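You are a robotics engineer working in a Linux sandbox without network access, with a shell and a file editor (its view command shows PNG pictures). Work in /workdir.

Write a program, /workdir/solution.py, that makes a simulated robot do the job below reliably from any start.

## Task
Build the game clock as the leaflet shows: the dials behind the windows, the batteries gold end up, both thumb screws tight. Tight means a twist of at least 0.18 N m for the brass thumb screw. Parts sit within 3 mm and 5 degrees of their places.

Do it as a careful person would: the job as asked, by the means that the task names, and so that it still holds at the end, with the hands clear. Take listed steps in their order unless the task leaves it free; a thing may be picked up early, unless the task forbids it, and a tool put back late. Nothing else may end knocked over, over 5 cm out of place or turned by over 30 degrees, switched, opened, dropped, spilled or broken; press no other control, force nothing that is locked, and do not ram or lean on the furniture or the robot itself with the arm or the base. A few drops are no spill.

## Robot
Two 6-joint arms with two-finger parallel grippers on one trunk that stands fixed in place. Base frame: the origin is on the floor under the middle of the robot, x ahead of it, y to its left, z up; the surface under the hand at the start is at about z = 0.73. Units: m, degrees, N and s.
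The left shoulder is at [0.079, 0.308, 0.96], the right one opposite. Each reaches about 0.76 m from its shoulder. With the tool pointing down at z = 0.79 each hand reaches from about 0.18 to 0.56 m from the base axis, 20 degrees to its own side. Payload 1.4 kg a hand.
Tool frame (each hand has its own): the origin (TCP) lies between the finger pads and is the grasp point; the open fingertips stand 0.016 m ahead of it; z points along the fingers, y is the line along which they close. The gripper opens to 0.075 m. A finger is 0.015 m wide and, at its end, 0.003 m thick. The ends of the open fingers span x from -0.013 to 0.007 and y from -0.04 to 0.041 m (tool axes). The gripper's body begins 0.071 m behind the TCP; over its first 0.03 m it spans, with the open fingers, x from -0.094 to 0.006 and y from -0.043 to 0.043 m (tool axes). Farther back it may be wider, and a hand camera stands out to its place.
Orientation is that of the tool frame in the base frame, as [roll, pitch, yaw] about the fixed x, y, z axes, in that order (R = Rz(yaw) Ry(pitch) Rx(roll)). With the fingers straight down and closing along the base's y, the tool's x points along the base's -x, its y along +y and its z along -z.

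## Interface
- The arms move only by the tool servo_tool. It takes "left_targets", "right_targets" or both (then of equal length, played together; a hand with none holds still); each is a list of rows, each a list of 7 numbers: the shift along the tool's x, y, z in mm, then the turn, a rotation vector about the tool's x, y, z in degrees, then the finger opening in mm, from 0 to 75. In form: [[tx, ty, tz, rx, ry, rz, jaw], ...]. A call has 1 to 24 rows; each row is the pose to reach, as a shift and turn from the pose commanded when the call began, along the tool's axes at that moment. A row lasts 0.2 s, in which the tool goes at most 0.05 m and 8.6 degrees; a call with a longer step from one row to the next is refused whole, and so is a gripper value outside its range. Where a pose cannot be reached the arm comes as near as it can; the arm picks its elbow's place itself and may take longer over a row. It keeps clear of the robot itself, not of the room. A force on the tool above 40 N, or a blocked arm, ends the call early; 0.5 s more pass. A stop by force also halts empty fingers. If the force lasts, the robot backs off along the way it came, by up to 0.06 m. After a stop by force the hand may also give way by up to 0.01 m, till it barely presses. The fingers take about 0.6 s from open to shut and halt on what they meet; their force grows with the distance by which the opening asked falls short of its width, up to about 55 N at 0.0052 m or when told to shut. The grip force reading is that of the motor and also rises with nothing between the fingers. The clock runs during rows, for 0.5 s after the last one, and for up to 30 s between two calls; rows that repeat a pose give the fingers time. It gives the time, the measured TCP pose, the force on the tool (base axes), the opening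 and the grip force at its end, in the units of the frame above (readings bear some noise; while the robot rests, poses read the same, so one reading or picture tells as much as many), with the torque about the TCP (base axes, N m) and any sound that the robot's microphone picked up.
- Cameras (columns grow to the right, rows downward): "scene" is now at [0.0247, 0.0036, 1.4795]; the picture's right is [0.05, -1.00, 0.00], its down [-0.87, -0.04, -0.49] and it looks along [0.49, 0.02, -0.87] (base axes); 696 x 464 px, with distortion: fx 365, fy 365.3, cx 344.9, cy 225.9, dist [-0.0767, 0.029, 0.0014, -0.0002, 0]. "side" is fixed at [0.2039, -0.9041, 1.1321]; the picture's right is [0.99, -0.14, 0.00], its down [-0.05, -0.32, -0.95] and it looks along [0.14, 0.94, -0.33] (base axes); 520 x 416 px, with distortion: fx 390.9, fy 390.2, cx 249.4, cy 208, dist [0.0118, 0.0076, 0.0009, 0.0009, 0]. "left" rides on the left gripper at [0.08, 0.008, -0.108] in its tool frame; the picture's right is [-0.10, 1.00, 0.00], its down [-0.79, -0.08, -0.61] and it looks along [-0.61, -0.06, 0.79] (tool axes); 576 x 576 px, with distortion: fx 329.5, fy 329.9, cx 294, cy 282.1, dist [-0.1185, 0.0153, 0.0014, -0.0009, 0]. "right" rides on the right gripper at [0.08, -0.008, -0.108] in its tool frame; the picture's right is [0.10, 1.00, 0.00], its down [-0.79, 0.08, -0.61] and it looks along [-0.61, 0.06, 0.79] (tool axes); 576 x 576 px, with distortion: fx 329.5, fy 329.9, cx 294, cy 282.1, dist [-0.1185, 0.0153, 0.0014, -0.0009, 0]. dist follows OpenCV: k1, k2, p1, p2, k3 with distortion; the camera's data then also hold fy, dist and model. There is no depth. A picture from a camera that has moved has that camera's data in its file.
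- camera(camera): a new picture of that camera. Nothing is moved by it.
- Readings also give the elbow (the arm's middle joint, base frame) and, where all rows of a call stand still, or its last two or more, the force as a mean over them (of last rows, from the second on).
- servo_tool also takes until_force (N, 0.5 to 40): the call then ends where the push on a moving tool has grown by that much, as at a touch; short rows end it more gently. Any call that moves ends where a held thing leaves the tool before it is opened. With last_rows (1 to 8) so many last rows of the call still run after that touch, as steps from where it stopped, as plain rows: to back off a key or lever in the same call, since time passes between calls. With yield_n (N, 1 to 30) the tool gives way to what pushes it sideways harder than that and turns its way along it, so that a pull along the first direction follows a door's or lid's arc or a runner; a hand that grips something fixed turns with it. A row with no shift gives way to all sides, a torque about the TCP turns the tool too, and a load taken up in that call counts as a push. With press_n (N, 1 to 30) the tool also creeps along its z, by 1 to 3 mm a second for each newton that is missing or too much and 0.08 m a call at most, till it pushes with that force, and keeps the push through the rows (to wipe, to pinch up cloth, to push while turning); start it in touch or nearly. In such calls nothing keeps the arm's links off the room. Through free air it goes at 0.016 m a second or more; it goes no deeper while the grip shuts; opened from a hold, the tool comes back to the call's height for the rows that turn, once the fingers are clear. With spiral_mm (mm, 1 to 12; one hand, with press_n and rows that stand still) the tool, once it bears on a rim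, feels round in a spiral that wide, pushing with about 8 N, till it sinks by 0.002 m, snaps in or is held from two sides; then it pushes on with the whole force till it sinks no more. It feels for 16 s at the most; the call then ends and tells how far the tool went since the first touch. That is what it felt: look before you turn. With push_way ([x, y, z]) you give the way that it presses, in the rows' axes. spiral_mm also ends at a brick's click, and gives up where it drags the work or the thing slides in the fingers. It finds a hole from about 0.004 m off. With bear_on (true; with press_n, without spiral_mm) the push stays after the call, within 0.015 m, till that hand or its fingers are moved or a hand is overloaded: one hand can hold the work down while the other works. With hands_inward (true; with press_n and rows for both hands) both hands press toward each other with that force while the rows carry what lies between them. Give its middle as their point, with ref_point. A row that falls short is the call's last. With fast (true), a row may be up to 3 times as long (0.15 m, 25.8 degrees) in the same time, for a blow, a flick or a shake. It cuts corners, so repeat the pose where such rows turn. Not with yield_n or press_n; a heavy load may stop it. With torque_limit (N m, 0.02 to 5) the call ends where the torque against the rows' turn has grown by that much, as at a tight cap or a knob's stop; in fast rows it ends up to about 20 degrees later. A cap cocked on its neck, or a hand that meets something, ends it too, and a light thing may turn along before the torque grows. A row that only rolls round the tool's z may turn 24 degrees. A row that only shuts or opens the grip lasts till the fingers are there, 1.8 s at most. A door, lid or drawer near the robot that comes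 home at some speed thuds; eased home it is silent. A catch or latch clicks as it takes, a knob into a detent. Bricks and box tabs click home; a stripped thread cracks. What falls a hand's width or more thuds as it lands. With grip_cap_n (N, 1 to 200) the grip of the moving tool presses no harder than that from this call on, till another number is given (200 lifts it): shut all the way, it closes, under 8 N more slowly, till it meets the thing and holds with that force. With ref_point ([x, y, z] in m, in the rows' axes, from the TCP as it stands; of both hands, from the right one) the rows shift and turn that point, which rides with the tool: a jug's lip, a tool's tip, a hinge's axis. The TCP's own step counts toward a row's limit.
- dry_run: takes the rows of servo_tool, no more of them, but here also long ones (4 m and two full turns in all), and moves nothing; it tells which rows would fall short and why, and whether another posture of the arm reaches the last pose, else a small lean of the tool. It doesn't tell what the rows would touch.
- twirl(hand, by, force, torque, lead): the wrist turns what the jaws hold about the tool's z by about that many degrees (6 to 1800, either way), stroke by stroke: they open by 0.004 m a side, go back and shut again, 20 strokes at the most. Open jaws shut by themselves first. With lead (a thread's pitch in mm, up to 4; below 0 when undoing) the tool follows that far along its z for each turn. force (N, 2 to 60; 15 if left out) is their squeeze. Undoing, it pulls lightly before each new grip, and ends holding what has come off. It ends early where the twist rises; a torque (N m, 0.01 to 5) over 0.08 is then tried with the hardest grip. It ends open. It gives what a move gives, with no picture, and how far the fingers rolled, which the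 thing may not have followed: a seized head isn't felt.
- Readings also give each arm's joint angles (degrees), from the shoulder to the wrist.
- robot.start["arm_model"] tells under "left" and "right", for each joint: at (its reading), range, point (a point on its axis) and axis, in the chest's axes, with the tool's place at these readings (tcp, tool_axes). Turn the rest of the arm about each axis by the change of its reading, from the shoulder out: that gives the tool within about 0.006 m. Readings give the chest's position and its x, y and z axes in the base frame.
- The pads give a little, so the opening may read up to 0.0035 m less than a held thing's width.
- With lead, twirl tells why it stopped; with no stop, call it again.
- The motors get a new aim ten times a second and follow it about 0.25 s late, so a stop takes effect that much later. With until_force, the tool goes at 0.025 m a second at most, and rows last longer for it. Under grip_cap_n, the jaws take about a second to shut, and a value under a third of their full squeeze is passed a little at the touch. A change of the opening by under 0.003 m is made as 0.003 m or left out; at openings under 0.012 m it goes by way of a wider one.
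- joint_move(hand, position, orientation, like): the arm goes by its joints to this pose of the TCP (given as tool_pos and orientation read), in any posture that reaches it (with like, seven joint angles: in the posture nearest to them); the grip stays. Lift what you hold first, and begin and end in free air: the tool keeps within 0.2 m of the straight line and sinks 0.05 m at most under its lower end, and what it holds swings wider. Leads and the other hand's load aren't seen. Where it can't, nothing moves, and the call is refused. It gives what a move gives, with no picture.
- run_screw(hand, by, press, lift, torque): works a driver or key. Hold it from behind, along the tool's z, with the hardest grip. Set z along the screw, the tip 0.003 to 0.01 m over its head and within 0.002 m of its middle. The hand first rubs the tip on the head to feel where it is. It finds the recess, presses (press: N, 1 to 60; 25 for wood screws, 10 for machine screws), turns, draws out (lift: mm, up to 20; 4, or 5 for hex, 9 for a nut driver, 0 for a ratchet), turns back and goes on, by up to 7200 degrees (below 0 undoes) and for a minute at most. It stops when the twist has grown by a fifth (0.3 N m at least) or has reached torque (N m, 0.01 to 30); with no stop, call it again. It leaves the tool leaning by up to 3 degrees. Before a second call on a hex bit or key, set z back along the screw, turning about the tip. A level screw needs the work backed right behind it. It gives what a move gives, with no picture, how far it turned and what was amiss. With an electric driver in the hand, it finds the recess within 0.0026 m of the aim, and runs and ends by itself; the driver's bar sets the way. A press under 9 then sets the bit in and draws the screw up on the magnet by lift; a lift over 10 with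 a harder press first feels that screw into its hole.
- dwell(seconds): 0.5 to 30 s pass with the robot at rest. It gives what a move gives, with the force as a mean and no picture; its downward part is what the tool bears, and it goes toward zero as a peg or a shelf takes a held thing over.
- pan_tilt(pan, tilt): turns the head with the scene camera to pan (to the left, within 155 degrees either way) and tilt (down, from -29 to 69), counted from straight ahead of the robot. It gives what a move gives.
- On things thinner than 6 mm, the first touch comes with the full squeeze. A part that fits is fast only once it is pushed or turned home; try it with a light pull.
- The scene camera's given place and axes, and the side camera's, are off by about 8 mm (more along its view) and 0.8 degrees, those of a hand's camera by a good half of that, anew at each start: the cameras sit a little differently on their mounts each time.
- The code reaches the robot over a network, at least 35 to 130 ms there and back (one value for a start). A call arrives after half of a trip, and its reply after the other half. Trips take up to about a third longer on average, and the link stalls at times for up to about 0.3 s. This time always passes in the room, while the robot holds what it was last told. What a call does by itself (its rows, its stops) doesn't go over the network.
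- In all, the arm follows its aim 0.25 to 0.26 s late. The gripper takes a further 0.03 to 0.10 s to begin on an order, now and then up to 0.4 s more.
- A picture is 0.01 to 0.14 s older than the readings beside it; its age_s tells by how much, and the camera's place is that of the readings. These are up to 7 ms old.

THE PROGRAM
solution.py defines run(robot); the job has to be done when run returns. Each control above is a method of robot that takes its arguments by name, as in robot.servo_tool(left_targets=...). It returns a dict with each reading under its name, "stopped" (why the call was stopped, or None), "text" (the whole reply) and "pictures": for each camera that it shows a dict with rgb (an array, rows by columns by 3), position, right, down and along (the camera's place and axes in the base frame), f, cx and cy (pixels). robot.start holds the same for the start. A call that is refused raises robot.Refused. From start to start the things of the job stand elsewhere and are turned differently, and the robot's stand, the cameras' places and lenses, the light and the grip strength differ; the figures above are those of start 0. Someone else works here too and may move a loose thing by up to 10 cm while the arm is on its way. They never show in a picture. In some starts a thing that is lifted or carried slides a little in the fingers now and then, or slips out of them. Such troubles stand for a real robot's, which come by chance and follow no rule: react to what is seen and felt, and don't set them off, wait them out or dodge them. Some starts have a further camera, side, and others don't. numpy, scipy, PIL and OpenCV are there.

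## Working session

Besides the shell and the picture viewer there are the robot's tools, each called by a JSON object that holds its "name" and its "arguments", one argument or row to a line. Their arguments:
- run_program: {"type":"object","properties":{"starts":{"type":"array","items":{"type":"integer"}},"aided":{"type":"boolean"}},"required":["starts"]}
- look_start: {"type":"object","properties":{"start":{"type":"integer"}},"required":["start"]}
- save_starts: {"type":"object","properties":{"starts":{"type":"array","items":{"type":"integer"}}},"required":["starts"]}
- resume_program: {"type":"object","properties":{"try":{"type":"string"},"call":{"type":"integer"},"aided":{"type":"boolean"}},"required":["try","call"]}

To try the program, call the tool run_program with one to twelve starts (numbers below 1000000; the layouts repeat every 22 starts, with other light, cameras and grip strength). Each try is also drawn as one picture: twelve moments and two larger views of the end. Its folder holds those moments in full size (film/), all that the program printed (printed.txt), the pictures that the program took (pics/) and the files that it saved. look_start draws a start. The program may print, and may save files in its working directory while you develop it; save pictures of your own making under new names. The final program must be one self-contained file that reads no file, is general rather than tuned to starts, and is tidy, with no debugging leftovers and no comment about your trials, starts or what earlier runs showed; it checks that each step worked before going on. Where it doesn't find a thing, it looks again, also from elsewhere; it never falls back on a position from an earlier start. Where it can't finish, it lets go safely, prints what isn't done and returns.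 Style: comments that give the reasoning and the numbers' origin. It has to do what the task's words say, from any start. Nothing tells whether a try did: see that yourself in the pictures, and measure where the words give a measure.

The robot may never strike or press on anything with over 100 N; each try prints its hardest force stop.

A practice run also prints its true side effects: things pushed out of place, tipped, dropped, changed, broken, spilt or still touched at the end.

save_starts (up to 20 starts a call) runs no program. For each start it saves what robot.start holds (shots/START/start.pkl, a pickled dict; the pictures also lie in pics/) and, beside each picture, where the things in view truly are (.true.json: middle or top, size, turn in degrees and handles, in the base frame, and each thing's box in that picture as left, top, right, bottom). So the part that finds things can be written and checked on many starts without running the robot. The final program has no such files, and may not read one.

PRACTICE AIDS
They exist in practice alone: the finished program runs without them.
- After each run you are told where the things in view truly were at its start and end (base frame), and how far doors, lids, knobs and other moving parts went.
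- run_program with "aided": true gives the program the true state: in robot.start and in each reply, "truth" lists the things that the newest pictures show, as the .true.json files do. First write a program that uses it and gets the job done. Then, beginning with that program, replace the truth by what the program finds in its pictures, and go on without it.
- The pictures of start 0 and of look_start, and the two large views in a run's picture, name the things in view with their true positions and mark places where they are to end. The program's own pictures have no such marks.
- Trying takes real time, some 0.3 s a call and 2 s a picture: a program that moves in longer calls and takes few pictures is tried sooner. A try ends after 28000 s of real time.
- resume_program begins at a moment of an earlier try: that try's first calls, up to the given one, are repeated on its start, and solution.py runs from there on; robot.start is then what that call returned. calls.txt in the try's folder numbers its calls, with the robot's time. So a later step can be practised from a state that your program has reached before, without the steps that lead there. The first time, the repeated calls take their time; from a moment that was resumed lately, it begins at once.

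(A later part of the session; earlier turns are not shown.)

{"name": "run_program", "arguments": {
  "starts": [2,3,5,6,7,8,9,11,12,13,14,15]
}}

```text
start 2: the program ran to its end; ended at 1290 s after 642 calls; force stops 0; side effects: none; picture: runs/032_start2/film.png
truly, at the start (base frame, m): wooden clock case middle [0.491, -0.005, 0.782], turned 82.0 degrees; clear dial pane middle [0.597, 0.231, 0.778], turned -98.0 degrees; clock movement middle [0.432, 0.211, 0.768], turned 138.0 degrees; blue battery middle [0.411, 0.299, 0.755], turned -49.0 degrees; black clock plunger middle [0.28, 0.056, 0.75], turned -44.0 degrees; clock movement middle [0.594, -0.107, 0.768], turned -137.0 degrees; blue battery middle [0.358, 0.193, 0.755], turned 47.0 degrees; white clock plunger middle [0.429, -0.163, 0.75], turned 105.0 degrees; orange rocker bar middle [0.348, -0.117, 0.734], turned -144.0 degrees; wooden clock top middle [0.502, -0.321, 0.745], turned -92.0 degrees; brass thumb screw middle [0.4, 0.387, 0.739], turned -77.0 degrees; brass thumb screw middle [0.363, -0.334, 0.739], turned -150.0 degrees; small parts holder middle [0.31, 0.32, 0.741], turned -90.0 degrees; rocker rest middle [0.345, 0.02, 0.736], turned -90.0 degrees; small parts holder middle [0.31, -0.28, 0.741], turned -90.0 degrees; pane holder middle [0.598, 0.231, 0.74], turned -98.0 degrees
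truly, at the end (base frame, m): wooden clock case middle [0.336, -0.104, 0.782], turned 15.0 degrees; clear dial pane middle [0.343, -0.131, 0.785], turned -165.0 degrees; clock movement middle [0.298, -0.126, 0.784], turned 15.0 degrees; blue battery middle [0.372, -0.074, 0.801], turned -73.0 degrees; black clock plunger middle [0.294, -0.115, 0.85], turned -68.0 degrees; clock movement middle [0.38, -0.102, 0.784], turned 15.0 degrees; blue battery middle [0.289, -0.097, 0.801], turned -33.0 degrees; white clock plunger middle [0.377, -0.093, 0.85], turned -99.0 degrees; orange rocker bar middle [0.336, -0.104, 0.826], turned -168.0 degrees; wooden clock top middle [0.336, -0.105, 0.843], turned 15.0 degrees; brass thumb screw middle [0.244, -0.129, 0.841], turned 28.0 degrees; brass thumb screw middle [0.428, -0.079, 0.841], turned -142.0 degrees; small parts holder middle [0.31, -0.28, 0.741], turned -90.0 degrees; small parts holder middle [0.31, 0.32, 0.741], turned -90.0 degrees
1x The clock is built; its screws took 0.26 and 0.28 N m.

start 3: the program ran to its end; ended at 1872 s after 1006 calls; force stops 0; side effects: none; picture: runs/032_start3/film.png
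truly, at the start (base frame, m): wooden clock case middle [0.508, 0.263, 0.782], turned -171.0 degrees; clear dial pane middle [0.525, 0.548, 0.778], turned -84.0 degrees; clock movement middle [0.214, 0.256, 0.768], turned 139.0 degrees; blue battery middle [0.263, 0.435, 0.755], turned 70.0 degrees; black clock plunger middle [0.364, 0.335, 0.75], turned 86.0 degrees; clock movement middle [0.314, -0.222, 0.768], turned -97.0 degrees; blue battery middle [0.364, 0.251, 0.755], turned -81.0 degrees; white clock plunger middle [0.213, 0.031, 0.75], turned -130.0 degrees; orange rocker bar middle [0.282, 0.126, 0.734], turned -109.0 degrees; wooden clock top middle [0.502, 0.055, 0.745], turned 52.0 degrees; brass thumb screw middle [0.343, 0.517, 0.739], turned -139.0 degrees; brass thumb screw middle [0.347, 0.009, 0.739], turned 133.0 degrees; small parts holder middle [0.26, -0.03, 0.741], turned -90.0 degrees; rocker rest middle [0.295, 0.27, 0.736], turned -90.0 degrees; small parts holder middle [0.26, 0.57, 0.741], turned -90.0 degrees
truly, at the end (base frame, m): wooden clock case middle [0.435, 0.374, 0.782], turned -16.0 degrees; clear dial pane middle [0.427, 0.347, 0.785], turned 164.0 degrees; clock movement middle [0.474, 0.352, 0.784], turned -16.0 degrees; blue battery middle [0.399, 0.405, 0.801], turned 49.0 degrees; black clock plunger middle [0.394, 0.385, 0.85], turned -94.0 degrees; clock movement middle [0.391, 0.376, 0.784], turned -16.0 degrees; blue battery middle [0.482, 0.38, 0.801], turned 76.0 degrees; white clock plunger middle [0.477, 0.362, 0.85], turned 127.0 degrees; orange rocker bar middle [0.435, 0.374, 0.826], turned -16.0 degrees; wooden clock top middle [0.435, 0.374, 0.843], turned 164.0 degrees; brass thumb screw middle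 [0.344, 0.4, 0.847], turned -146.0 degrees; brass thumb screw middle [0.474, 0.193, 0.739], turned -94.0 degrees; small parts holder middle [0.26, 0.57, 0.741], turned -90.0 degrees; rocker rest middle [0.295, 0.27, 0.736], turned -90.0 degrees
1x the place for the case is no longer free. | 1x the left arm was stopped: stopped in row 5 (left hand): the held thing left the t | 4x the movement can't be made out from above it. | 1x the screw lies otherwise than it seemed. | 1x the screw can't be made out from above it. | 12x the case is not where it was. | 1x Giving up on the screw (part 11).

start 5: the program ran to its end; ended at 665 s after 349 calls; force stops 0; side effects: none; picture: runs/032_start5/film.png
truly, at the start (base frame, m): wooden clock case middle [0.561, 0.127, 0.782], turned 104.0 degrees; clear dial pane middle [0.623, 0.365, 0.778], turned -92.0 degrees; clock movement middle [0.433, 0.594, 0.768], turned -3.0 degrees; blue battery middle [0.505, 0.269, 0.755], turned -180.0 degrees; black clock plunger middle [0.56, 0.307, 0.75], turned 124.0 degrees; clock movement middle [0.503, -0.136, 0.768], turned -43.0 degrees; blue battery middle [0.458, -0.235, 0.755], turned 179.0 degrees; white clock plunger middle [0.354, -0.03, 0.75], turned 41.0 degrees; orange rocker bar middle [0.405, 0.26, 0.734], turned -40.0 degrees; wooden clock top middle [0.731, -0.146, 0.745], turned 91.0 degrees; brass thumb screw middle [0.358, 0.397, 0.739], turned -100.0 degrees; brass thumb screw middle [0.365, -0.165, 0.739], turned -76.0 degrees; small parts holder middle [0.41, -0.18, 0.741], turned -90.0 degrees; small parts holder middle [0.41, 0.42, 0.741], turned -90.0 degrees; rocker rest middle [0.445, 0.12, 0.736], turned -90.0 degrees; pane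 holder middle [0.624, 0.365, 0.74], turned -92.0 degrees
truly, at the end (base frame, m): wooden clock case middle [0.491, 0.417, 0.782], turned 87.0 degrees; clear dial pane middle [0.529, 0.413, 0.773], turned -93.0 degrees; clock movement middle [0.5, 0.374, 0.784], turned 86.0 degrees; blue battery middle [0.469, 0.375, 0.801], turned -118.0 degrees; black clock plunger middle [0.56, 0.307, 0.75], turned 124.0 degrees; clock movement middle [0.503, 0.459, 0.784], turned 87.0 degrees; blue battery middle [0.474, 0.461, 0.801], turned -128.0 degrees; white clock plunger middle [0.354, -0.03, 0.75], turned 41.0 degrees; orange rocker bar middle [0.491, 0.417, 0.826], turned 88.0 degrees; wooden clock top middle [0.731, -0.146, 0.745], turned 91.0 degrees; brass thumb screw middle [0.358, 0.397, 0.739], turned -100.0 degrees; brass thumb screw middle [0.365, -0.165, 0.739], turned -76.0 degrees; small parts holder middle [0.41, 0.42, 0.741], turned -90.0 degrees; small parts holder middle [0.41, -0.18, 0.741], turned -90.0 degrees
1x the pane lies otherwise than it seemed. | 12x there is no way to bring the top to its place. | 1x Giving up on choosing its place.

start 6: the program ran to its end; ended at 1163 s after 617 calls; force stops 0; side effects: none; picture: runs/032_start6/film.png
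truly, at the start (base frame, m): wooden clock case middle [0.54, 0.12, 0.782], turned -91.0 degrees; clear dial pane middle [0.467, 0.401, 0.778], turned -86.0 degrees; clock movement middle [0.635, 0.216, 0.768], turned -99.0 degrees; blue battery middle [0.475, 0.064, 0.759], turned -97.0 degrees; black clock plunger middle [0.316, 0.214, 0.75], turned -179.0 degrees; clock movement middle [0.47, -0.116, 0.768], turned 113.0 degrees; blue battery middle [0.548, -0.29, 0.755], turned 50.0 degrees; white clock plunger middle [0.34, -0.372, 0.75], turned 6.0 degrees; orange rocker bar middle [0.375, 0.032, 0.734], turned -53.0 degrees; wooden clock top middle [0.622, -0.158, 0.745], turned -139.0 degrees; brass thumb screw middle [0.488, 0.273, 0.739], turned 36.0 degrees; brass thumb screw middle [0.479, -0.017, 0.739], turned 18.0 degrees; small parts holder middle [0.36, -0.18, 0.741], turned -90.0 degrees; rocker rest middle [0.463, 0.062, 0.736], turned -89.0 degrees; small parts holder middle [0.36, 0.42, 0.741], turned -90.0 degrees; pane holder middle [0.468, 0.401, 0.74], turned -86.0 degrees
truly, at the end (base frame, m): wooden clock case middle [0.36, 0.046, 0.782], turned -104.0 degrees; clear dial pane middle [0.333, 0.052, 0.785], turned -104.0 degrees; clock movement middle [0.635, 0.216, 0.768], turned -99.0 degrees; blue battery middle [0.475, 0.064, 0.759], turned -97.0 degrees; black clock plunger middle [0.316, 0.214, 0.75], turned -179.0 degrees; clock movement middle [0.446, -0.333, 0.768], turned -179.0 degrees; blue battery middle [0.548, -0.29, 0.755], turned 50.0 degrees; white clock plunger middle [0.34, -0.372, 0.75], turned 6.0 degrees; orange rocker bar middle [0.413, 0.585, 0.734], turned 1.0 degrees; wooden clock top middle [0.622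, -0.158, 0.745], turned -139.0 degrees; brass thumb screw middle [0.488, 0.273, 0.739], turned 36.0 degrees; brass thumb screw middle [0.479, -0.017, 0.739], turned 18.0 degrees; small parts holder middle [0.36, 0.42, 0.741], turned -90.0 degrees; small parts holder middle [0.36, -0.18, 0.741], turned -90.0 degrees; pane holder middle [0.468, 0.401, 0.74], turned -86.0 degrees
12x the case is not where it was. | 1x Giving up on the movement (part 2).

start 7: the program ran to its end; ended at 1436 s after 714 calls; force stops 0; side effects: none; picture: runs/032_start7/film.png
truly, at the start (base frame, m): wooden clock case middle [0.502, -0.073, 0.782], turned 88.0 degrees; clear dial pane middle [0.601, 0.165, 0.778], turned -100.0 degrees; clock movement middle [0.502, 0.143, 0.768], turned -144.0 degrees; blue battery middle [0.5, 0.205, 0.755], turned 158.0 degrees; black clock plunger middle [0.249, 0.252, 0.75], turned 102.0 degrees; clock movement middle [0.417, -0.492, 0.768], turned -155.0 degrees; blue battery middle [0.325, -0.211, 0.755], turned -165.0 degrees; white clock plunger middle [0.553, -0.225, 0.75], turned -8.0 degrees; orange rocker bar middle [0.38, -0.021, 0.744], turned -8.0 degrees; wooden clock top middle [0.558, -0.342, 0.745], turned 17.0 degrees; brass thumb screw middle [0.296, 0.046, 0.739], turned 63.0 degrees; brass thumb screw middle [0.372, -0.261, 0.739], turned -131.0 degrees; small parts holder middle [0.31, -0.38, 0.741], turned -90.0 degrees; rocker rest middle [0.374, 0.028, 0.736], turned -75.0 degrees; small parts holder middle [0.31, 0.22, 0.741], turned -90.0 degrees; pane holder middle [0.601, 0.165, 0.74], turned -100.0 degrees
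truly, at the end (base frame, m): wooden clock case middle [0.367, -0.14, 0.782], turned 179.0 degrees; clear dial pane middle [0.367, -0.111, 0.785], turned -1.0 degrees; clock movement middle [0.324, -0.128, 0.784], turned 180.0 degrees; black clock plunger middle [0.409, -0.14, 0.85], turned 66.0 degrees; clock movement middle [0.41, -0.129, 0.784], turned 179.0 degrees; blue battery middle [0.324, -0.158, 0.801], turned -23.0 degrees; white clock plunger middle [0.324, -0.139, 0.85], turned -9.0 degrees; orange rocker bar middle [0.367, -0.14, 0.826], turned -3.0 degrees; wooden clock top middle [0.367, -0.14, 0.843], turned -1.0 degrees; brass thumb screw middle [0.462, -0.141, 0.841], turned 98.0 degrees; brass thumb screw middle [0.272, -0.139, 0.841], turned -145.0 degrees; small parts holder middle [0.31, -0.38, 0.741], turned -90.0 degrees; small parts holder middle [0.31, 0.22, 0.741], turned -90.0 degrees
1x not found: battery. | 1x the battery can't be made out from above it. | 1x the white plunger is not where it was. | 1x the screw can't be made out from above it. | 1x The clock is built; its screws took 0.33 and 0.31 N m.

start 8: the program ran to its end; ended at 1027 s after 578 calls; force stops 1, the hardest at 44 N; side effects: none; picture: runs/032_start8/film.png
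truly, at the start (base frame, m): wooden clock case middle [0.511, 0.194, 0.782], turned 122.0 degrees; clear dial pane middle [0.528, 0.43, 0.778], turned -87.0 degrees; clock movement middle [0.364, 0.641, 0.768], turned 87.0 degrees; blue battery middle [0.215, 0.395, 0.755], turned -110.0 degrees; black clock plunger middle [0.355, 0.554, 0.75], turned 90.0 degrees; clock movement middle [0.478, -0.291, 0.768], turned -49.0 degrees; blue battery middle [0.215, -0.172, 0.755], turned -66.0 degrees; white clock plunger middle [0.433, -0.055, 0.75], turned 79.0 degrees; orange rocker bar middle [0.329, 0.005, 0.734], turned -18.0 degrees; wooden clock top middle [0.522, -0.08, 0.745], turned -84.0 degrees; brass thumb screw middle [0.37, 0.309, 0.739], turned 111.0 degrees; brass thumb screw middle [0.232, -0.106, 0.739], turned 103.0 degrees; rocker rest middle [0.295, 0.17, 0.736], turned -90.0 degrees; small parts holder middle [0.27, -0.16, 0.741], turned -87.0 degrees; small parts holder middle [0.26, 0.47, 0.741], turned -90.0 degrees; pane holder middle [0.529, 0.43, 0.74], turned -87.0 degrees
truly, at the end (base frame, m): wooden clock case middle [0.232, 0.058, 0.782], turned 90.0 degrees; clear dial pane middle [0.261, 0.058, 0.785], turned 90.0 degrees; clock movement middle [0.244, 0.015, 0.784], turned 90.0 degrees; blue battery middle [0.213, 0.015, 0.801], turned -45.0 degrees; black clock plunger middle [0.232, 0.015, 0.85], turned 88.0 degrees; clock movement middle [0.242, 0.1, 0.784], turned 90.0 degrees; blue battery middle [0.212, 0.101, 0.801], turned -20.0 degrees; white clock plunger middle [0.231, 0.101, 0.85], turned 38.0 degrees; orange rocker bar middle [0.233, 0.058, 0.826], turned 90.0 degrees; wooden clock top middle [0.232, 0.058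, 0.843], turned -90.0 degrees; brass thumb screw middle [0.233, -0.037, 0.847], turned 40.0 degrees; brass thumb screw middle [0.232, -0.107, 0.739], turned 102.0 degrees; small parts holder middle [0.26, 0.47, 0.741], turned -90.0 degrees; small parts holder middle [0.27, -0.159, 0.741], turned -87.0 degrees; rocker rest middle [0.295, 0.17, 0.736], turned -90.0 degrees
1x the screw lies otherwise than it seemed. | 2x the case is not where it was. | 1x the right arm was stopped: stopped in row 9 (right hand): the force on the tool p | 1x the screw can't be made out from above it. | 10x there is no way to bring the screw to its place. | 1x Giving up on the screw (part 11).

start 9: the program ran to its end; ended at 717 s after 353 calls; force stops 0; side effects: none; picture: runs/032_start9/film.png
truly, at the start (base frame, m): wooden clock case middle [0.621, 0.017, 0.782], turned -72.0 degrees; clear dial pane middle [0.666, 0.276, 0.778], turned -99.0 degrees; clock movement middle [0.352, 0.2, 0.768], turned 4.0 degrees; blue battery middle [0.469, 0.069, 0.755], turned -21.0 degrees; black clock plunger middle [0.521, 0.443, 0.75], turned -26.0 degrees; clock movement middle [0.328, -0.132, 0.768], turned -90.0 degrees; blue battery middle [0.472, -0.247, 0.755], turned 83.0 degrees; white clock plunger middle [0.659, -0.227, 0.75], turned -143.0 degrees; orange rocker bar middle [0.47, -0.1, 0.734], turned -99.0 degrees; wooden clock top middle [0.572, -0.222, 0.745], turned -88.0 degrees; brass thumb screw middle [0.506, 0.195, 0.739], turned -159.0 degrees; brass thumb screw middle [0.489, -0.348, 0.739], turned 49.0 degrees; small parts holder middle [0.36, -0.28, 0.741], turned -90.0 degrees; small parts holder middle [0.463, 0.412, 0.741], turned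 -122.0 degrees; rocker rest middle [0.395, 0.02, 0.736], turned -90.0 degrees
truly, at the end (base frame, m): wooden clock case middle [0.516, -0.064, 0.782], turned -150.0 degrees; clear dial pane middle [0.666, 0.276, 0.778], turned -99.0 degrees; clock movement middle [0.354, 0.183, 0.768], turned -22.0 degrees; blue battery middle [0.469, 0.069, 0.755], turned -21.0 degrees; black clock plunger middle [0.521, 0.443, 0.75], turned -26.0 degrees; clock movement middle [0.492, -0.5, 0.768], turned -90.0 degrees; blue battery middle [0.472, -0.247, 0.755], turned 83.0 degrees; white clock plunger middle [0.659, -0.227, 0.75], turned -143.0 degrees; orange rocker bar middle [0.375, -0.461, 0.734], turned -150.0 degrees; wooden clock top middle [0.572, -0.222, 0.745], turned -88.0 degrees; brass thumb screw middle [0.506, 0.195, 0.739], turned -159.0 degrees; brass thumb screw middle [0.489, -0.348, 0.739], turned 49.0 degrees; small parts holder middle [0.36, -0.28, 0.741], turned -90.0 degrees; small parts holder middle [0.463, 0.412, 0.741], turned -122.0 degrees
7x the place for the case is no longer free. | 1x there is no way to bring the case to its place. | 1x the right arm was stopped: stopped in row 12 (right hand): the held thing left th | 2x The case was dropped. | 1x the left arm was stopped: stopped in row 5 (left hand): the held thing left the t | 2x the case can't be made out from above it. | 1x Giving up on moving the case.

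start 11: the program ran to its end; ended at 2049 s after 1105 calls; force stops 0; side effects: gc lid on the floor; picture: runs/032_start11/film.png
truly, at the start (base frame, m): wooden clock case middle [0.576, 0.162, 0.782], turned -130.0 degrees; clear dial pane middle [0.622, 0.407, 0.778], turned -103.0 degrees; clock movement middle [0.377, 0.665, 0.768], turned -170.0 degrees; blue battery middle [0.52, 0.318, 0.755], turned -1.0 degrees; black clock plunger middle [0.489, 0.384, 0.75], turned -111.0 degrees; clock movement middle [0.452, -0.156, 0.768], turned 87.0 degrees; blue battery middle [0.537, -0.245, 0.755], turned -115.0 degrees; white clock plunger middle [0.422, 0.102, 0.75], turned 151.0 degrees; orange rocker bar middle [0.357, 0.279, 0.739], turned -155.0 degrees; wooden clock top middle [0.589, -0.064, 0.745], turned 132.0 degrees; brass thumb screw middle [0.479, 0.46, 0.739], turned -105.0 degrees; brass thumb screw middle [0.428, -0.075, 0.739], turned -36.0 degrees; small parts holder middle [0.36, 0.47, 0.741], turned -90.0 degrees; rocker rest middle [0.378, 0.313, 0.736], turned -61.0 degrees; small parts holder middle [0.36, -0.13, 0.741], turned -90.0 degrees
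truly, at the end (base frame, m): wooden clock case middle [0.329, 0.102, 0.782], turned 90.0 degrees; clear dial pane middle [0.357, 0.102, 0.785], turned 90.0 degrees; clock movement middle [0.339, 0.145, 0.784], turned 90.0 degrees; blue battery middle [0.309, 0.058, 0.801], turned -45.0 degrees; black clock plunger middle [0.489, 0.384, 0.75], turned -111.0 degrees; clock movement middle [0.34, 0.059, 0.784], turned 90.0 degrees; blue battery middle [0.309, 0.144, 0.801], turned -36.0 degrees; white clock plunger middle [0.422, 0.102, 0.75], turned 151.0 degrees; orange rocker bar middle [0.329, 0.102, 0.826], turned 90.0 degrees; wooden clock top middle [0.333, 0.59, 0.015], turned -22.0 degrees; brass thumb screw middle [0.479, 0.46, 0.739], turned -105.0 degrees; brass thumb screw middle [0.428, -0.075, 0.739], turned -36.0 degrees; small parts holder middle [0.36, 0.47, 0.741], turned -90.0 degrees; rocker rest middle [0.378, 0.313, 0.736], turned -61.0 degrees
1x the left arm was stopped: out of reach. | 4x the case is not where it was. | 1x the left arm was stopped: stopped in row 24 (left hand): the held thing left the  | 1x The top was dropped. | 8x not found: top. | 1x Giving up on the top (part 7).

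start 12: the program ran to its end; ended at 987 s after 590 calls; force stops 0; side effects: none; picture: runs/032_start12/film.png
truly, at the start (base frame, m): wooden clock case middle [0.609, 0.195, 0.782], turned 85.0 degrees; clear dial pane middle [0.558, 0.42, 0.778], turned -102.0 degrees; clock movement middle [0.461, 0.462, 0.768], turned 163.0 degrees; blue battery middle [0.376, 0.568, 0.755], turned 8.0 degrees; black clock plunger middle [0.47, 0.306, 0.75], turned -110.0 degrees; clock movement middle [0.497, 0.127, 0.768], turned -82.0 degrees; blue battery middle [0.443, 0.218, 0.755], turned 111.0 degrees; white clock plunger middle [0.451, -0.11, 0.75], turned -82.0 degrees; orange rocker bar middle [0.415, -0.019, 0.734], turned 140.0 degrees; wooden clock top middle [0.536, -0.176, 0.745], turned 80.0 degrees; brass thumb screw middle [0.532, 0.27, 0.739], turned -21.0 degrees; brass thumb screw middle [0.596, 0.02, 0.739], turned 89.0 degrees; rocker rest middle [0.345, 0.12, 0.736], turned -90.0 degrees; small parts holder middle [0.31, 0.42, 0.741], turned -90.0 degrees; small parts holder middle [0.31, -0.18, 0.741], turned -90.0 degrees; pane holder middle [0.559, 0.42, 0.74], turned -102.0 degrees
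truly, at the end (base frame, m): wooden clock case middle [0.333, 0.224, 0.782], turned 30.0 degrees; clear dial pane middle [0.348, 0.2, 0.785], turned -150.0 degrees; clock movement middle [0.301, 0.193, 0.784], turned 30.0 degrees; blue battery middle [0.286, 0.22, 0.801], turned -172.0 degrees; black clock plunger middle [0.47, 0.306, 0.75], turned -110.0 degrees; clock movement middle [0.375, 0.237, 0.784], turned 30.0 degrees; blue battery middle [0.361, 0.263, 0.801], turned 96.0 degrees; white clock plunger middle [0.451, -0.11, 0.75], turned -82.0 degrees; orange rocker bar middle [0.333, 0.224, 0.826], turned -152.0 degrees; wooden clock top middle [0.524, -0.217, 0.745], turned 60.0 degrees; brass thumb screw middle [0.532, 0.27, 0.739], turned -21.0 degrees; brass thumb screw middle [0.596, 0.02, 0.739], turned 89.0 degrees; small parts holder middle [0.31, 0.42, 0.741], turned -90.0 degrees; small parts holder middle [0.31, -0.18, 0.741], turned -90.0 degrees
1x the battery can't be made out from above it. | 12x the case is not where it was. | 1x Giving up on the top (part 7).

start 13: the program ran to its end; ended at 1414 s after 731 calls; force stops 0; side effects: none; picture: runs/032_start13/film.png
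truly, at the start (base frame, m): wooden clock case middle [0.607, 0.096, 0.782], turned -93.0 degrees; clear dial pane middle [0.619, 0.357, 0.778], turned -88.0 degrees; clock movement middle [0.55, 0.391, 0.768], turned -106.0 degrees; blue battery middle [0.483, 0.12, 0.755], turned 133.0 degrees; black clock plunger middle [0.33, 0.238, 0.75], turned 101.0 degrees; clock movement middle [0.507, -0.33, 0.768], turned -108.0 degrees; blue battery middle [0.462, -0.109, 0.755], turned 22.0 degrees; white clock plunger middle [0.41, -0.109, 0.75], turned -66.0 degrees; orange rocker bar middle [0.41, 0.101, 0.736], turned -143.0 degrees; wooden clock top middle [0.599, -0.171, 0.745], turned 43.0 degrees; brass thumb screw middle [0.449, 0.184, 0.739], turned 167.0 degrees; brass thumb screw middle [0.456, -0.198, 0.739], turned -157.0 degrees; rocker rest middle [0.353, 0.069, 0.736], turned -93.0 degrees; small parts holder middle [0.36, -0.23, 0.741], turned -90.0 degrees; small parts holder middle [0.36, 0.37, 0.741], turned -90.0 degrees
truly, at the end (base frame, m): wooden clock case middle [0.415, 0.021, 0.782], turned -107.0 degrees; clear dial pane middle [0.388, 0.029, 0.785], turned 73.0 degrees; clock movement middle [0.416, 0.065, 0.784], turned -107.0 degrees; blue battery middle [0.421, -0.026, 0.801], turned 123.0 degrees; black clock plunger middle [0.427, 0.062, 0.85], turned -12.0 degrees; clock movement middle [0.391, -0.017, 0.784], turned -107.0 degrees; blue battery middle [0.446, 0.056, 0.801], turned -64.0 degrees; white clock plunger middle [0.403, -0.02, 0.85], turned -70.0 degrees; orange rocker bar middle [0.415, 0.021, 0.826], turned 73.0 degrees; wooden clock top middle [0.415, 0.021, 0.843], turned 73.0 degrees; brass thumb screw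 middle [0.388, -0.07, 0.841], turned 135.0 degrees; brass thumb screw middle [0.442, 0.112, 0.841], turned -157.0 degrees; small parts holder middle [0.36, 0.37, 0.741], turned -90.0 degrees; small parts holder middle [0.36, -0.23, 0.741], turned -90.0 degrees
2x the hand does not get down to the movement. | 1x the white plunger can't be made out from above it. | 1x the case is not where it was. | 1x The clock is built; its screws took 0.31 and 0.27 N m.

start 14: the program ran to its end; ended at 2034 s after 1097 calls; force stops 0; side effects: none; picture: runs/032_start14/film.png
truly, at the start (base frame, m): wooden clock case middle [0.546, 0.032, 0.782], turned -79.0 degrees; clear dial pane middle [0.496, 0.299, 0.778], turned -115.0 degrees; clock movement middle [0.455, 0.487, 0.768], turned -63.0 degrees; blue battery middle [0.355, 0.513, 0.755], turned 120.0 degrees; black clock plunger middle [0.374, 0.283, 0.75], turned -167.0 degrees; clock movement middle [0.484, -0.26, 0.768], turned 33.0 degrees; blue battery middle [0.201, -0.263, 0.755], turned 161.0 degrees; white clock plunger middle [0.399, 0.07, 0.75], turned 77.0 degrees; orange rocker bar middle [0.369, 0.159, 0.734], turned 22.0 degrees; wooden clock top middle [0.327, -0.098, 0.745], turned 175.0 degrees; brass thumb screw middle [0.461, 0.038, 0.739], turned -47.0 degrees; brass thumb screw middle [0.199, -0.2, 0.739], turned 139.0 degrees; small parts holder middle [0.26, 0.32, 0.741], turned -90.0 degrees; rocker rest middle [0.295, 0.02, 0.736], turned -90.0 degrees; pane holder middle [0.496, 0.298, 0.74], turned -115.0 degrees; small parts holder middle [0.26, -0.28, 0.741], turned -90.0 degrees
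truly, at the end (base frame, m): wooden clock case middle [0.243, 0.12, 0.782], turned -80.0 degrees; clear dial pane middle [0.215, 0.116, 0.785], turned 100.0 degrees; clock movement middle [0.226, 0.161, 0.784], turned -80.0 degrees; blue battery middle [0.255, 0.165, 0.801], turned 122.0 degrees; black clock plunger middle [0.374, 0.283, 0.75], turned -167.0 degrees; clock movement middle [0.239, 0.076, 0.784], turned -80.0 degrees; blue battery middle [0.56, -0.368, 0.755], turned 26.0 degrees; white clock plunger middle [0.399, 0.07, 0.75], turned 77.0 degrees; orange rocker bar middle [0.243, 0.12, 0.826], turned -81.0 degrees; wooden clock top middle [0.327, -0.098, 0.745], turned 175.0 degrees; brass thumb screw middle [0.461, 0.038, 0.739], turned -47.0 degrees; brass thumb screw middle [0.199, -0.2, 0.739], turned 139.0 degrees; small parts holder middle [0.26, 0.32, 0.741], turned -90.0 degrees; small parts holder middle [0.26, -0.28, 0.741], turned -90.0 degrees
12x the battery does not go in. | 1x Giving up on the battery (part 6).

start 15: the program ran to its end; ended at 1634 s after 920 calls; force stops 0; side effects: none; picture: runs/032_start15/film.png
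truly, at the start (base frame, m): wooden clock case middle [0.571, 0.179, 0.782], turned -97.0 degrees; clear dial pane middle [0.429, 0.447, 0.778], turned -71.0 degrees; clock movement middle [0.467, 0.286, 0.768], turned 107.0 degrees; blue battery middle [0.522, 0.319, 0.755], turned -91.0 degrees; black clock plunger middle [0.207, 0.607, 0.75], turned -7.0 degrees; clock movement middle [0.377, 0.243, 0.768], turned 53.0 degrees; blue battery middle [0.241, 0.241, 0.755], turned -93.0 degrees; white clock plunger middle [0.208, 0.046, 0.75], turned 73.0 degrees; orange rocker bar middle [0.257, 0.146, 0.734], turned -79.0 degrees; wooden clock top middle [0.431, -0.12, 0.745], turned -9.0 degrees; brass thumb screw middle [0.397, 0.582, 0.739], turned -105.0 degrees; brass thumb screw middle [0.305, 0.076, 0.739], turned -175.0 degrees; small parts holder middle [0.26, -0.03, 0.741], turned -90.0 degrees; rocker rest middle [0.295, 0.27, 0.736], turned -90.0 degrees; pane holder middle [0.43, 0.448, 0.74], turned -71.0 degrees; small parts holder middle [0.26, 0.57, 0.741], turned -90.0 degrees
truly, at the end (base frame, m): wooden clock case middle [0.289, 0.372, 0.782], turned -142.0 degrees; clear dial pane middle [0.271, 0.394, 0.785], turned -142.0 degrees; clock movement middle [0.315, 0.408, 0.784], turned -142.0 degrees; blue battery middle [0.335, 0.383, 0.801], turned -64.0 degrees; black clock plunger middle [0.323, 0.398, 0.85], turned -58.0 degrees; clock movement middle [0.248, 0.354, 0.784], turned -142.0 degrees; blue battery middle [0.268, 0.33, 0.801], turned -76.0 degrees; white clock plunger middle [0.255, 0.345, 0.85], turned -13.0 degrees; orange rocker bar middle [0.289, 0.372, 0.826], turned 42.0 degrees; wooden clock top middle [0.289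, 0.372, 0.843], turned -142.0 degrees; brass thumb screw middle [0.215, 0.313, 0.841], turned 91.0 degrees; brass thumb screw middle [0.364, 0.431, 0.841], turned -109.0 degrees; small parts holder middle [0.26, 0.57, 0.741], turned -90.0 degrees; pane holder middle [0.43, 0.448, 0.74], turned -71.0 degrees; rocker rest middle [0.297, 0.266, 0.736], turned -90.0 degrees
1x the battery lies otherwise than it seemed. | 1x the left arm was stopped: stopped in row 6 (left hand): the held thing left the t | 1x The screw was dropped. | 2x the screw lies otherwise than it seemed. | 1x The clock is built; its screws took 0.26 and 0.25 N m.
```

```bash
cd /workdir; rm -rf runs/00* runs/01* runs/02[0-5]*; grep -n -m3 -B12 "Trouble: the case is not" runs/032_start6/log.txt | cut -c1-130 | head -48; echo; grep -m1 -B8 -A12 "Trouble: the case is not" runs/032_start12/log.txt | cut -c1-130
```

```text
65-movement right cost 1.0 0 tilt 20/20 skew 0 t 439.4
66-  look 0 True False [-0.0, 0.0, 0.0, -0.0, 0.0, -0.0]
67-  look 1 True False [-0.1, 0.0, 0.0, -0.0, 0.0, 0.0]
68-  look 2 True False [-0.1, 0.0, 0.0, 0.0, -0.0, 0.0]
69-  miss [0.0, 0.6, 0.7, 0.0, 0.0, 0.1]
70-  width 9.0 of 9.8, 59 N
71-  hold True False case False [-1.8, 0.5, 0.2, 0.2, 0.6, -0.2]
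72-  hold True False case False [0.2, -0.1, -0.3, -0.0, -0.2, 0.0]
73-  hold True False case False [-0.2, 0.0, 0.2, 0.0, 0.1, 0.0]
74-  hold True False case False [-0.1, -0.0, -0.2, 0.0, 0.0, -0.0]
75-  hold True False case False [0.0, -0.1, 0.1, -0.1, 0.1, -0.0]
76-  hold True False case False [0.4, 0.0, -0.2, 0.0, -0.3, -0.0]
77:Trouble: the case is not where it was.
78-== the movement (part 2) | call 341 look 89 t 678 cpu 97
79-movement right cost 1.0 0 tilt 19/20 skew 0 t 672.1
80-  hold True False case False [0.1, -0.0, 0.0, -0.0, -0.0, -0.0]
81-  hold True False case False [-0.4, 0.0, 0.1, 0.0, 0.3, 0.0]
82-  hold True False case False [-0.1, -0.0, -0.1, -0.0, 0.0, -0.0]
83-  hold True False case False [0.1, -0.0, 0.2, -0.0, 0.1, -0.0]
84-  hold True False case False [0.2, 0.0, -0.1, 0.0, -0.1, -0.0]
85:Trouble: the case is not where it was.
86-== the movement (part 2) | call 365 look 95 t 720 cpu 101
87-movement right cost 1.0 0 tilt 19/20 skew 0 t 714.2
88-  hold True False case False [0.0, -0.0, -0.2, -0.0, -0.1, -0.0]
89-  hold True False case False [-0.3, 0.1, 0.2, 0.0, 0.2, 0.0]
90-  hold True False case False [-0.0, -0.0, -0.1, -0.0, -0.1, -0.0]
91-  hold True False case False [0.1, -0.1, 0.1, -0.0, 0.0, -0.0]
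92-  hold True False case False [0.2, 0.0, -0.1, 0.0, -0.2, -0.0]
93:Trouble: the case is not where it was.

  miss [0.6, 2.4, -0.4, -0.4, 0.2, 0.3]
  width 13.7 of 13.0, 53 N
  hold True False case True [0.1, -0.3, 0.2, -0.2, 0.1, -0.2]
  hold True False case False [0.3, 0.0, -0.2, 0.0, -0.0, 0.1]
  anchor [2.1, -0.7, 1.0, 0.1, 0.2, -0.0]
  hold True False case False [0.1, 0.0, -0.0, -0.0, -0.1, 0.1]
  hold True False case False [0.1, 0.0, 0.0, 0.0, -0.0, 0.1]
  hold True False case False [0.1, -0.0, -0.1, -0.1, -0.0, 0.0]
Trouble: the case is not where it was.
== the top (part 7) | call 298 look 81 t 514 cpu 75
top right cost 1.3 0 tilt 21/40 skew 0 t 509.1
  anchor [-0.7, -1.7, 1.0, 0.1, -0.0, 0.1]
  hold True False case False [0.0, 0.0, -0.0, -0.0, 0.0, 0.1]
  hold True False case False [-0.1, 0.0, 0.1, 0.0, -0.0, -0.0]
  hold True False case False [0.1, -0.0, -0.1, -0.0, 0.0, 0.1]
  hold True False case False [-0.1, 0.0, -0.0, 0.0, 0.0, -0.0]
  hold True False case False [0.1, -0.0, -0.1, -0.0, -0.0, 0.0]
Trouble: the case is not where it was.
== the top (part 7) | call 324 look 87 t 557 cpu 79
top right cost 1.3 0 tilt 21/40 skew 0 t 551.5
  hold False False case False [0.0, 0.0, -0.0, -0.0, -0.0, 0.0]
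```

```bash
cd /workdir/dev; python vw.py 032_start6 89 90 91 | grep -E " case|look" | cut -c1-110; cp ../v/a.png ../v/b.png;  python vw.py 032_start12 81 82 83 | grep -E " case|look"| cut -c1-110;  python -c "
import cv2,numpy as np
cv2.imwrite('/workdir/v/a.png',cv2.resize(np.vstack([cv2.imread('/workdir/v/%s.png'%k) for k in 'ba']),None,fx=.8,fy=.8,interpolation=cv2.INTER_AREA))"
```

```text
157 looks
look 89
     case old sc 0.71 sup 0.71 ag 0.79 sp 0.00 sh 0.30 [-0.37  0.04  0.42  0.04  0.05 -0.04]
     case old sc 0.72 sup 0.72 ag 0.80 sp 0.00 sh 0.30 [ 0.07 -0.12  0.3   0.01 -0.01 -0.04]
     case old sc 0.70 sup 0.70 ag 0.80 sp 0.00 sh 0.30 [ 0.03 -0.16  0.28  0.   -0.01 -0.12]
look 90
     case old sc 0.79 sup 0.79 ag 0.91 sp 0.00 sh 0.37 [ 0.32  0.15  0.84 -0.02  0.04 -0.19]
     case old sc 0.79 sup 0.79 ag 0.93 sp 0.00 sh 0.37 [ 0.07 -1.03  0.83 -0.03 -0.02 -0.11]
     case old sc 0.81 sup 0.81 ag 0.88 sp 0.00 sh 0.37 [-0.32 -1.33  0.58 -0.08  0.01 -0.31]
look 91
     case old sc 0.46 sup 0.46 ag 0.57 sp 0.00 sh 0.31 [ 0.54  0.16  0.44  0.07 -0.05 -0.15]
     case old sc 0.46 sup 0.46 ag 0.58 sp 0.00 sh 0.31 [ 0.    0.13  0.01  0.04  0.01 -0.04]
     case old sc 0.46 sup 0.46 ag 0.56 sp 0.00 sh 0.31 [ 0.09  0.16  0.14  0.04  0.01 -0.16]
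147 looks
look 81
look 82
     case old sc 0.71 sup 0.71 ag 0.61 sp 0.01 sh 0.09 [-1.27  0.58 -0.24  0.03  0.19 -0.11]
     case old sc 0.64 sup 0.64 ag 0.59 sp 0.01 sh 0.09 [ 0.09  0.23  0.34  0.03  0.01 -0.1 ]
     case old sc 0.75 sup 0.75 ag 0.59 sp 0.01 sh 0.09 [ 0.01  0.25  0.36  0.07 -0.08 -0.38]
look 83
     case old sc 0.93 sup 0.95 ag 0.53 sp 0.09 sh 0.08 [-0.06 -0.62 -0.61 -0.04  0.11  0.05]
     case old sc 0.93 sup 0.95 ag 0.53 sp 0.09 sh 0.08 [-0.06 -0.63 -0.62 -0.04  0.11  0.05]
```

View /workdir/v/a.png

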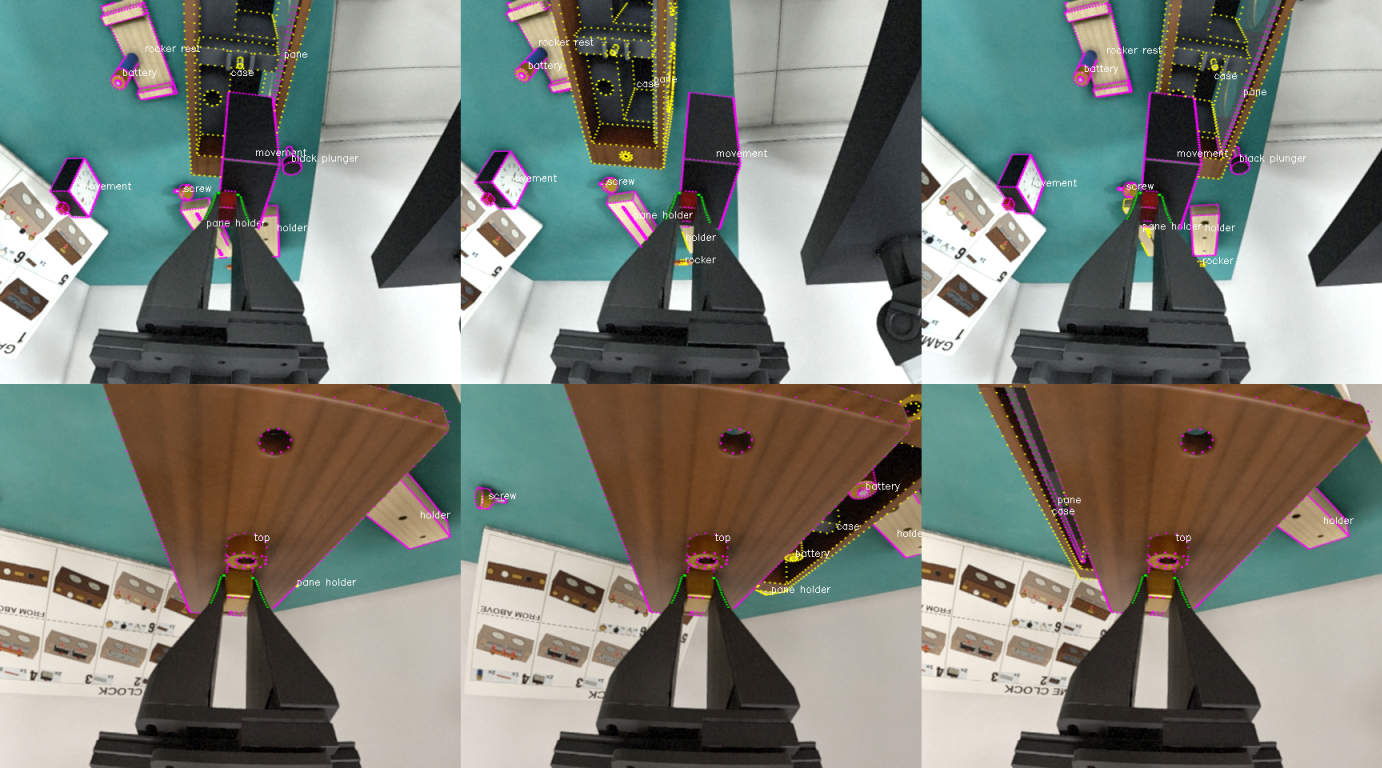

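```bash
cd /workdir; for s in 3 8 11 13; do echo "#### $s"; grep -m1 -B7 -A1 "Trouble: the case is not" runs/032_start$s/log.txt | cut -c1-80 | grep -vE "anchor"; done; echo; grep -m1 -A22 "^pane" runs/032_start5/log.txt | cut -c1-100
```

```text
#### 3
  hold True False case False [1.7, -0.2, -0.4, -0.3, -1.3, 0.0]
  hold False False case False [0.0, 0.0, 0.0, 0.0, 0.0, 0.0]
  hold False False case False [0.0, 0.0, 0.0, 0.0, 0.0, 0.0]
  hold False False case False [0.0, 0.0, 0.0, 0.0, 0.0, 0.0]
  hold False False case False [0.0, 0.0, 0.0, 0.0, 0.0, 0.0]
  hold False False case False [0.0, 0.0, 0.0, 0.0, 0.0, 0.0]
Trouble: the case is not where it was.
#### 8
  width 22.3 of 23.6, 51 N
  hold True False case False [-0.0, -0.3, -0.8, -0.7, -1.2, -0.0]
  hold False False case False [0.0, -0.0, -0.0, -0.0, 0.0, -0.0]
  hold True False case False [-0.4, 0.0, 0.3, -0.1, 0.5, -0.0]
  hold False False case False [0.0, -0.0, -0.0, -0.0, 0.0, -0.0]
  hold True False case False [-0.3, 0.0, 0.2, -0.0, 0.7, 0.0]
  hold False False case False [0.0, -0.0, -0.0, -0.0, 0.0, -0.0]
Trouble: the case is not where it was.
== the screw (part 10) | call 457 look 119 t 800 cpu 91
#### 11
  width 13.6 of 13.0, 60 N
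  hold True False case False [0.3, 0.1, -0.5, 0.1, -0.2, -0.1]
  hold True False case False [0.0, -0.0, -0.1, 0.0, 0.0, -0.0]
  hold True False case False [0.1, -0.1, -0.1, -0.1, -0.0, -0.0]
  hold True False case False [0.1, 0.0, 0.2, 0.1, -0.0, 0.0]
  hold True False case False [0.0, -0.0, -0.0, 0.0, 0.0, -0.0]
  hold True False case False [-0.1, -0.0, 0.0, 0.0, -0.0, -0.0]
Trouble: the case is not where it was.
== the top (part 7) | call 460 look 114 t 841 cpu 98
#### 13
  width 22.1 of 23.6, 54 N
  hold False False case False [0.0, 0.0, 0.0, 0.0, 0.0, 0.0]
  hold False False case False [0.0, 0.0, 0.0, 0.0, 0.0, 0.0]
  hold False False case False [0.0, 0.0, 0.0, 0.0, 0.0, 0.0]
  hold False False case False [0.0, 0.0, 0.0, 0.0, 0.0, 0.0]
  hold False False case False [0.0, 0.0, 0.0, 0.0, 0.0, 0.0]
  hold False False case False [0.0, 0.0, 0.0, 0.0, 0.0, 0.0]
Trouble: the case is not where it was.
== the screw (part 11) | call 521 look 131 t 886 cpu 95

pane left cost 4.2 0 tilt 40/40 skew 11 t 181.4
  look 0 True False [0.1, -0.6, -0.3, -0.2, -0.3, -0.2]
  anchor [3.4, 3.0, -4.0, -0.6, -0.0, -0.5]
  look 1 False False [-0.7, 8.8, -0.9, -0.2, -0.3, -0.1]
Trouble: the pane lies otherwise than it seemed.
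== the pane (part 1) | call 100 look 26 t 198 cpu 38
pane left cost 6.7 0 tilt 49/50 skew 22 t 198.5
  look 0 False True [0.0, 0.0, 0.0, 0.0, 0.0, 0.0]
  look 1 False False [-0.0, 2.0, 0.1, -0.1, -0.0, -0.1]
  look 2 False False [-0.2, 2.8, 0.2, -0.1, -0.0, -0.2]
  miss [1.7, -0.3, 1.5, 0.2, -0.2, -0.0]
  miss [0.5, -1.1, 1.1, -0.1, 0.0, -0.1]
  width 2.2 of 3.0, 52 N
  hold True False case False [1.8, 0.8, -0.2, 0.5, -1.2, -0.3]
  hold True False case False [-0.2, -0.1, -0.0, -0.1, 0.1, 0.1]
  hold False False case False [0.0, 0.0, 0.0, 0.0, 0.0, 0.0]
  hold False False case False [-0.1, -0.0, -0.0, -0.0, 0.0, 0.0]
  anchor [-1.8, -1.1, -1.2, 0.3, -0.1, -0.3]
  hold False False case True [-0.2, 0.2, -0.0, 0.2, 0.0, -0.0]
  anchor [1.7, 2.1, 1.9, -0.4, -0.0, 0.4]
  hold True False case False [-0.9, -0.1, -0.2, -0.1, 0.2, -0.0]
  peck 0 mouth 92.0 drop 23.4 [0.1, -1.7, 90.8, -0.2, -0.2, -0.4]
  peck 1 mouth 92.0 drop 23.4 [0.8, 0.9, 90.9, 0.1, -0.2, 0.1]
```

```bash
cd /workdir; grep -m1 -A44 "^pane" runs/032_start5/log.txt | tail -22 | cut -c1-100; cd dev; python vw.py 032_start5 30 33 34 q >/dev/null; cp ../v/a.png ../v/b.png; grep -m1 -A1 "Trouble: the case is not" ../runs/032_start3/log.txt; n=$(grep -m1 -A1 "Trouble: the case is not" ../runs/032_start3/log.txt | grep -o "look [0-9]*" | cut -d' ' -f2); python vw.py 032_start3 $((n-6)) $((n-5)) $((n-4)) | grep -E " case|screw old|look"| cut -c1-110;  python -c "
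import cv2,numpy as np
cv2.imwrite('/workdir/v/a.png',cv2.resize(np.vstack([cv2.imread('/workdir/v/%s.png'%k) for k in 'ba']),None,fx=.8,fy=.8,interpolation=cv2.INTER_AREA))"
```

```text
  hold True False case False [-0.2, 0.2, -0.1, 0.1, 0.1, 0.1]
  peck 2 mouth 92.0 drop 23.4 [0.8, -2.0, 91.1, -0.4, -0.3, -0.0]
  peck 3 mouth 92.0 drop 23.4 [-0.2, -1.6, 91.1, -0.5, -0.3, -0.2]
  peck 4 mouth 92.0 drop 23.4 [0.8, 1.1, 91.1, -0.4, -0.3, -0.0]
  peck 5 mouth 92.0 drop 23.4 [0.9, 1.0, 91.0, -0.1, -0.4, -0.4]
  hold True False case False [-0.1, 0.2, -0.1, 0.1, 0.2, 0.1]
  peck 6 mouth 92.0 drop 23.4 [-0.4, 0.1, 91.0, -0.2, -0.3, -0.5]
  peck 7 mouth 92.0 drop 23.4 [-0.3, -2.1, 91.1, -0.4, -0.4, 0.0]
  peck 8 mouth 92.0 drop 23.4 [1.9, 1.4, 91.1, -0.3, -0.5, 0.4]
  peck 9 mouth 92.0 drop 23.4 [-1.0, 0.8, 90.9, -0.5, -0.5, 0.3]
  hold False False case False [0.0, -0.0, 0.0, -0.0, -0.0, 0.0]
  peck 10 mouth 92.0 drop 23.4 [0.3, -2.4, 81.9, -0.3, -0.2, -0.1]
  peck 11 mouth 92.0 drop 23.4 [-0.7, -2.7, 62.7, -0.3, -0.2, 0.1]
  peck 12 mouth 92.0 drop 23.4 [0.3, -3.0, 45.5, -0.6, -0.2, 0.2]
  peck 13 mouth 92.0 drop 23.4 [-0.9, -3.2, 28.0, -0.5, -0.1, -0.0]
  peck 14 mouth 92.0 drop 23.4 [0.0, -3.1, 18.8, -0.6, -0.1, 0.1]
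  seated False True 2 [0.0, 0.0, -0.0, -0.0, -0.0, 0.0]
== the movement (part 2) | call 153 look 39 t 284 cpu 45
movement left cost 0.3 0 tilt 0/0 skew 0 t 283.5
  look 0 True False [-0.9, -0.2, 0.0, 0.0, -0.0, 0.1]
  look 1 True False [-1.2, -0.1, 0.0, -0.0, -0.0, 0.1]
  look 2 True False [-1.2, -0.1, 0.0, -0.0, -0.0, 0.1]
Trouble: the case is not where it was.
  anchor [-2.0, 4.4, 4.1, -0.1, -0.2, -0.2]
255 looks
look -6
     closed case old sc 0.68 sup 0.68 ag 0.89 sp 0.05 sh 0.18 [-0.17  0.69  0.76  0.16  0.01 -0.  ]
     screw old sc 0.43 sup 0.43 ag 1.02 sp 0.00 sh 0.85 [ 2.99  0.5  -0.06  0.3  -0.82  0.01]
     closed case old sc 0.66 sup 0.66 ag 0.89 sp 0.05 sh 0.18 [-0.21  0.71  0.78  0.17  0.02 -0.02]
     closed case old sc 0.68 sup 0.68 ag 0.90 sp 0.05 sh 0.18 [-1.28  0.41  1.05  0.21  0.02 -0.29]
     screw old sc 0.43 sup 0.43 ag 1.02 sp 0.00 sh 0.85 [ 2.96  0.5  -0.08  0.3  -0.71  0.01]
     screw old sc 0.42 sup 0.42 ag 1.02 sp 0.01 sh 0.85 [ 4.16  0.6  -0.15  0.47 -0.17  0.01]
look -5
     closed case old sc 0.50 sup 0.50 ag 0.92 sp 0.12 sh 0.16 [ 0.04  0.03 -0.01  0.03 -0.12  0.29]
     screw old sc 0.28 sup 0.28 ag 1.02 sp 0.00 sh 0.84 [-0.31  0.15  0.05  0.04 -0.98 -0.  ]
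     closed case old sc 0.51 sup 0.51 ag 0.92 sp 0.12 sh 0.16 [ 0.06  0.03 -0.02  0.03 -0.12  0.29]
     closed case old sc 0.52 sup 0.52 ag 0.92 sp 0.12 sh 0.16 [-0.06  0.07  0.    0.08 -0.17  0.35]
     screw old sc 0.29 sup 0.29 ag 1.01 sp 0.00 sh 0.84 [-0.16  0.14 -0.04  0.03 -0.17  0.  ]
     screw old sc 0.28 sup 0.28 ag 1.03 sp 0.00 sh 0.84 [-0.45  0.21  0.09  0.1  -1.35  0.  ]
look -4
     closed case old sc 0.68 sup 0.68 ag 0.87 sp 0.03 sh 0.24 [ 0.2   0.39  0.08  0.01 -0.03 -0.16]
     screw old sc 0.28 sup 0.28 ag 0.97 sp 0.00 sh 0.85 [-1.19  0.12 -0.02  0.16  0.06  0.  ]
     closed case old sc 0.68 sup 0.68 ag 0.87 sp 0.03 sh 0.24 [ 0.18  0.38  0.08  0.01 -0.03 -0.16]
     closed case old sc 0.69 sup 0.69 ag 0.89 sp 0.03 sh 0.24 [ 0.29  0.89 -0.01  0.01 -0.06 -0.46]
     screw old sc 0.30 sup 0.30 ag 0.98 sp 0.00 sh 0.85 [-0.97  0.18 -0.03  0.15  0.    0.  ]
     screw old sc 0.30 sup 0.30 ag 0.97 sp 0.00 sh 0.85 [-1.01  0.21 -0.02  0.2  -0.06  0.  ]
```

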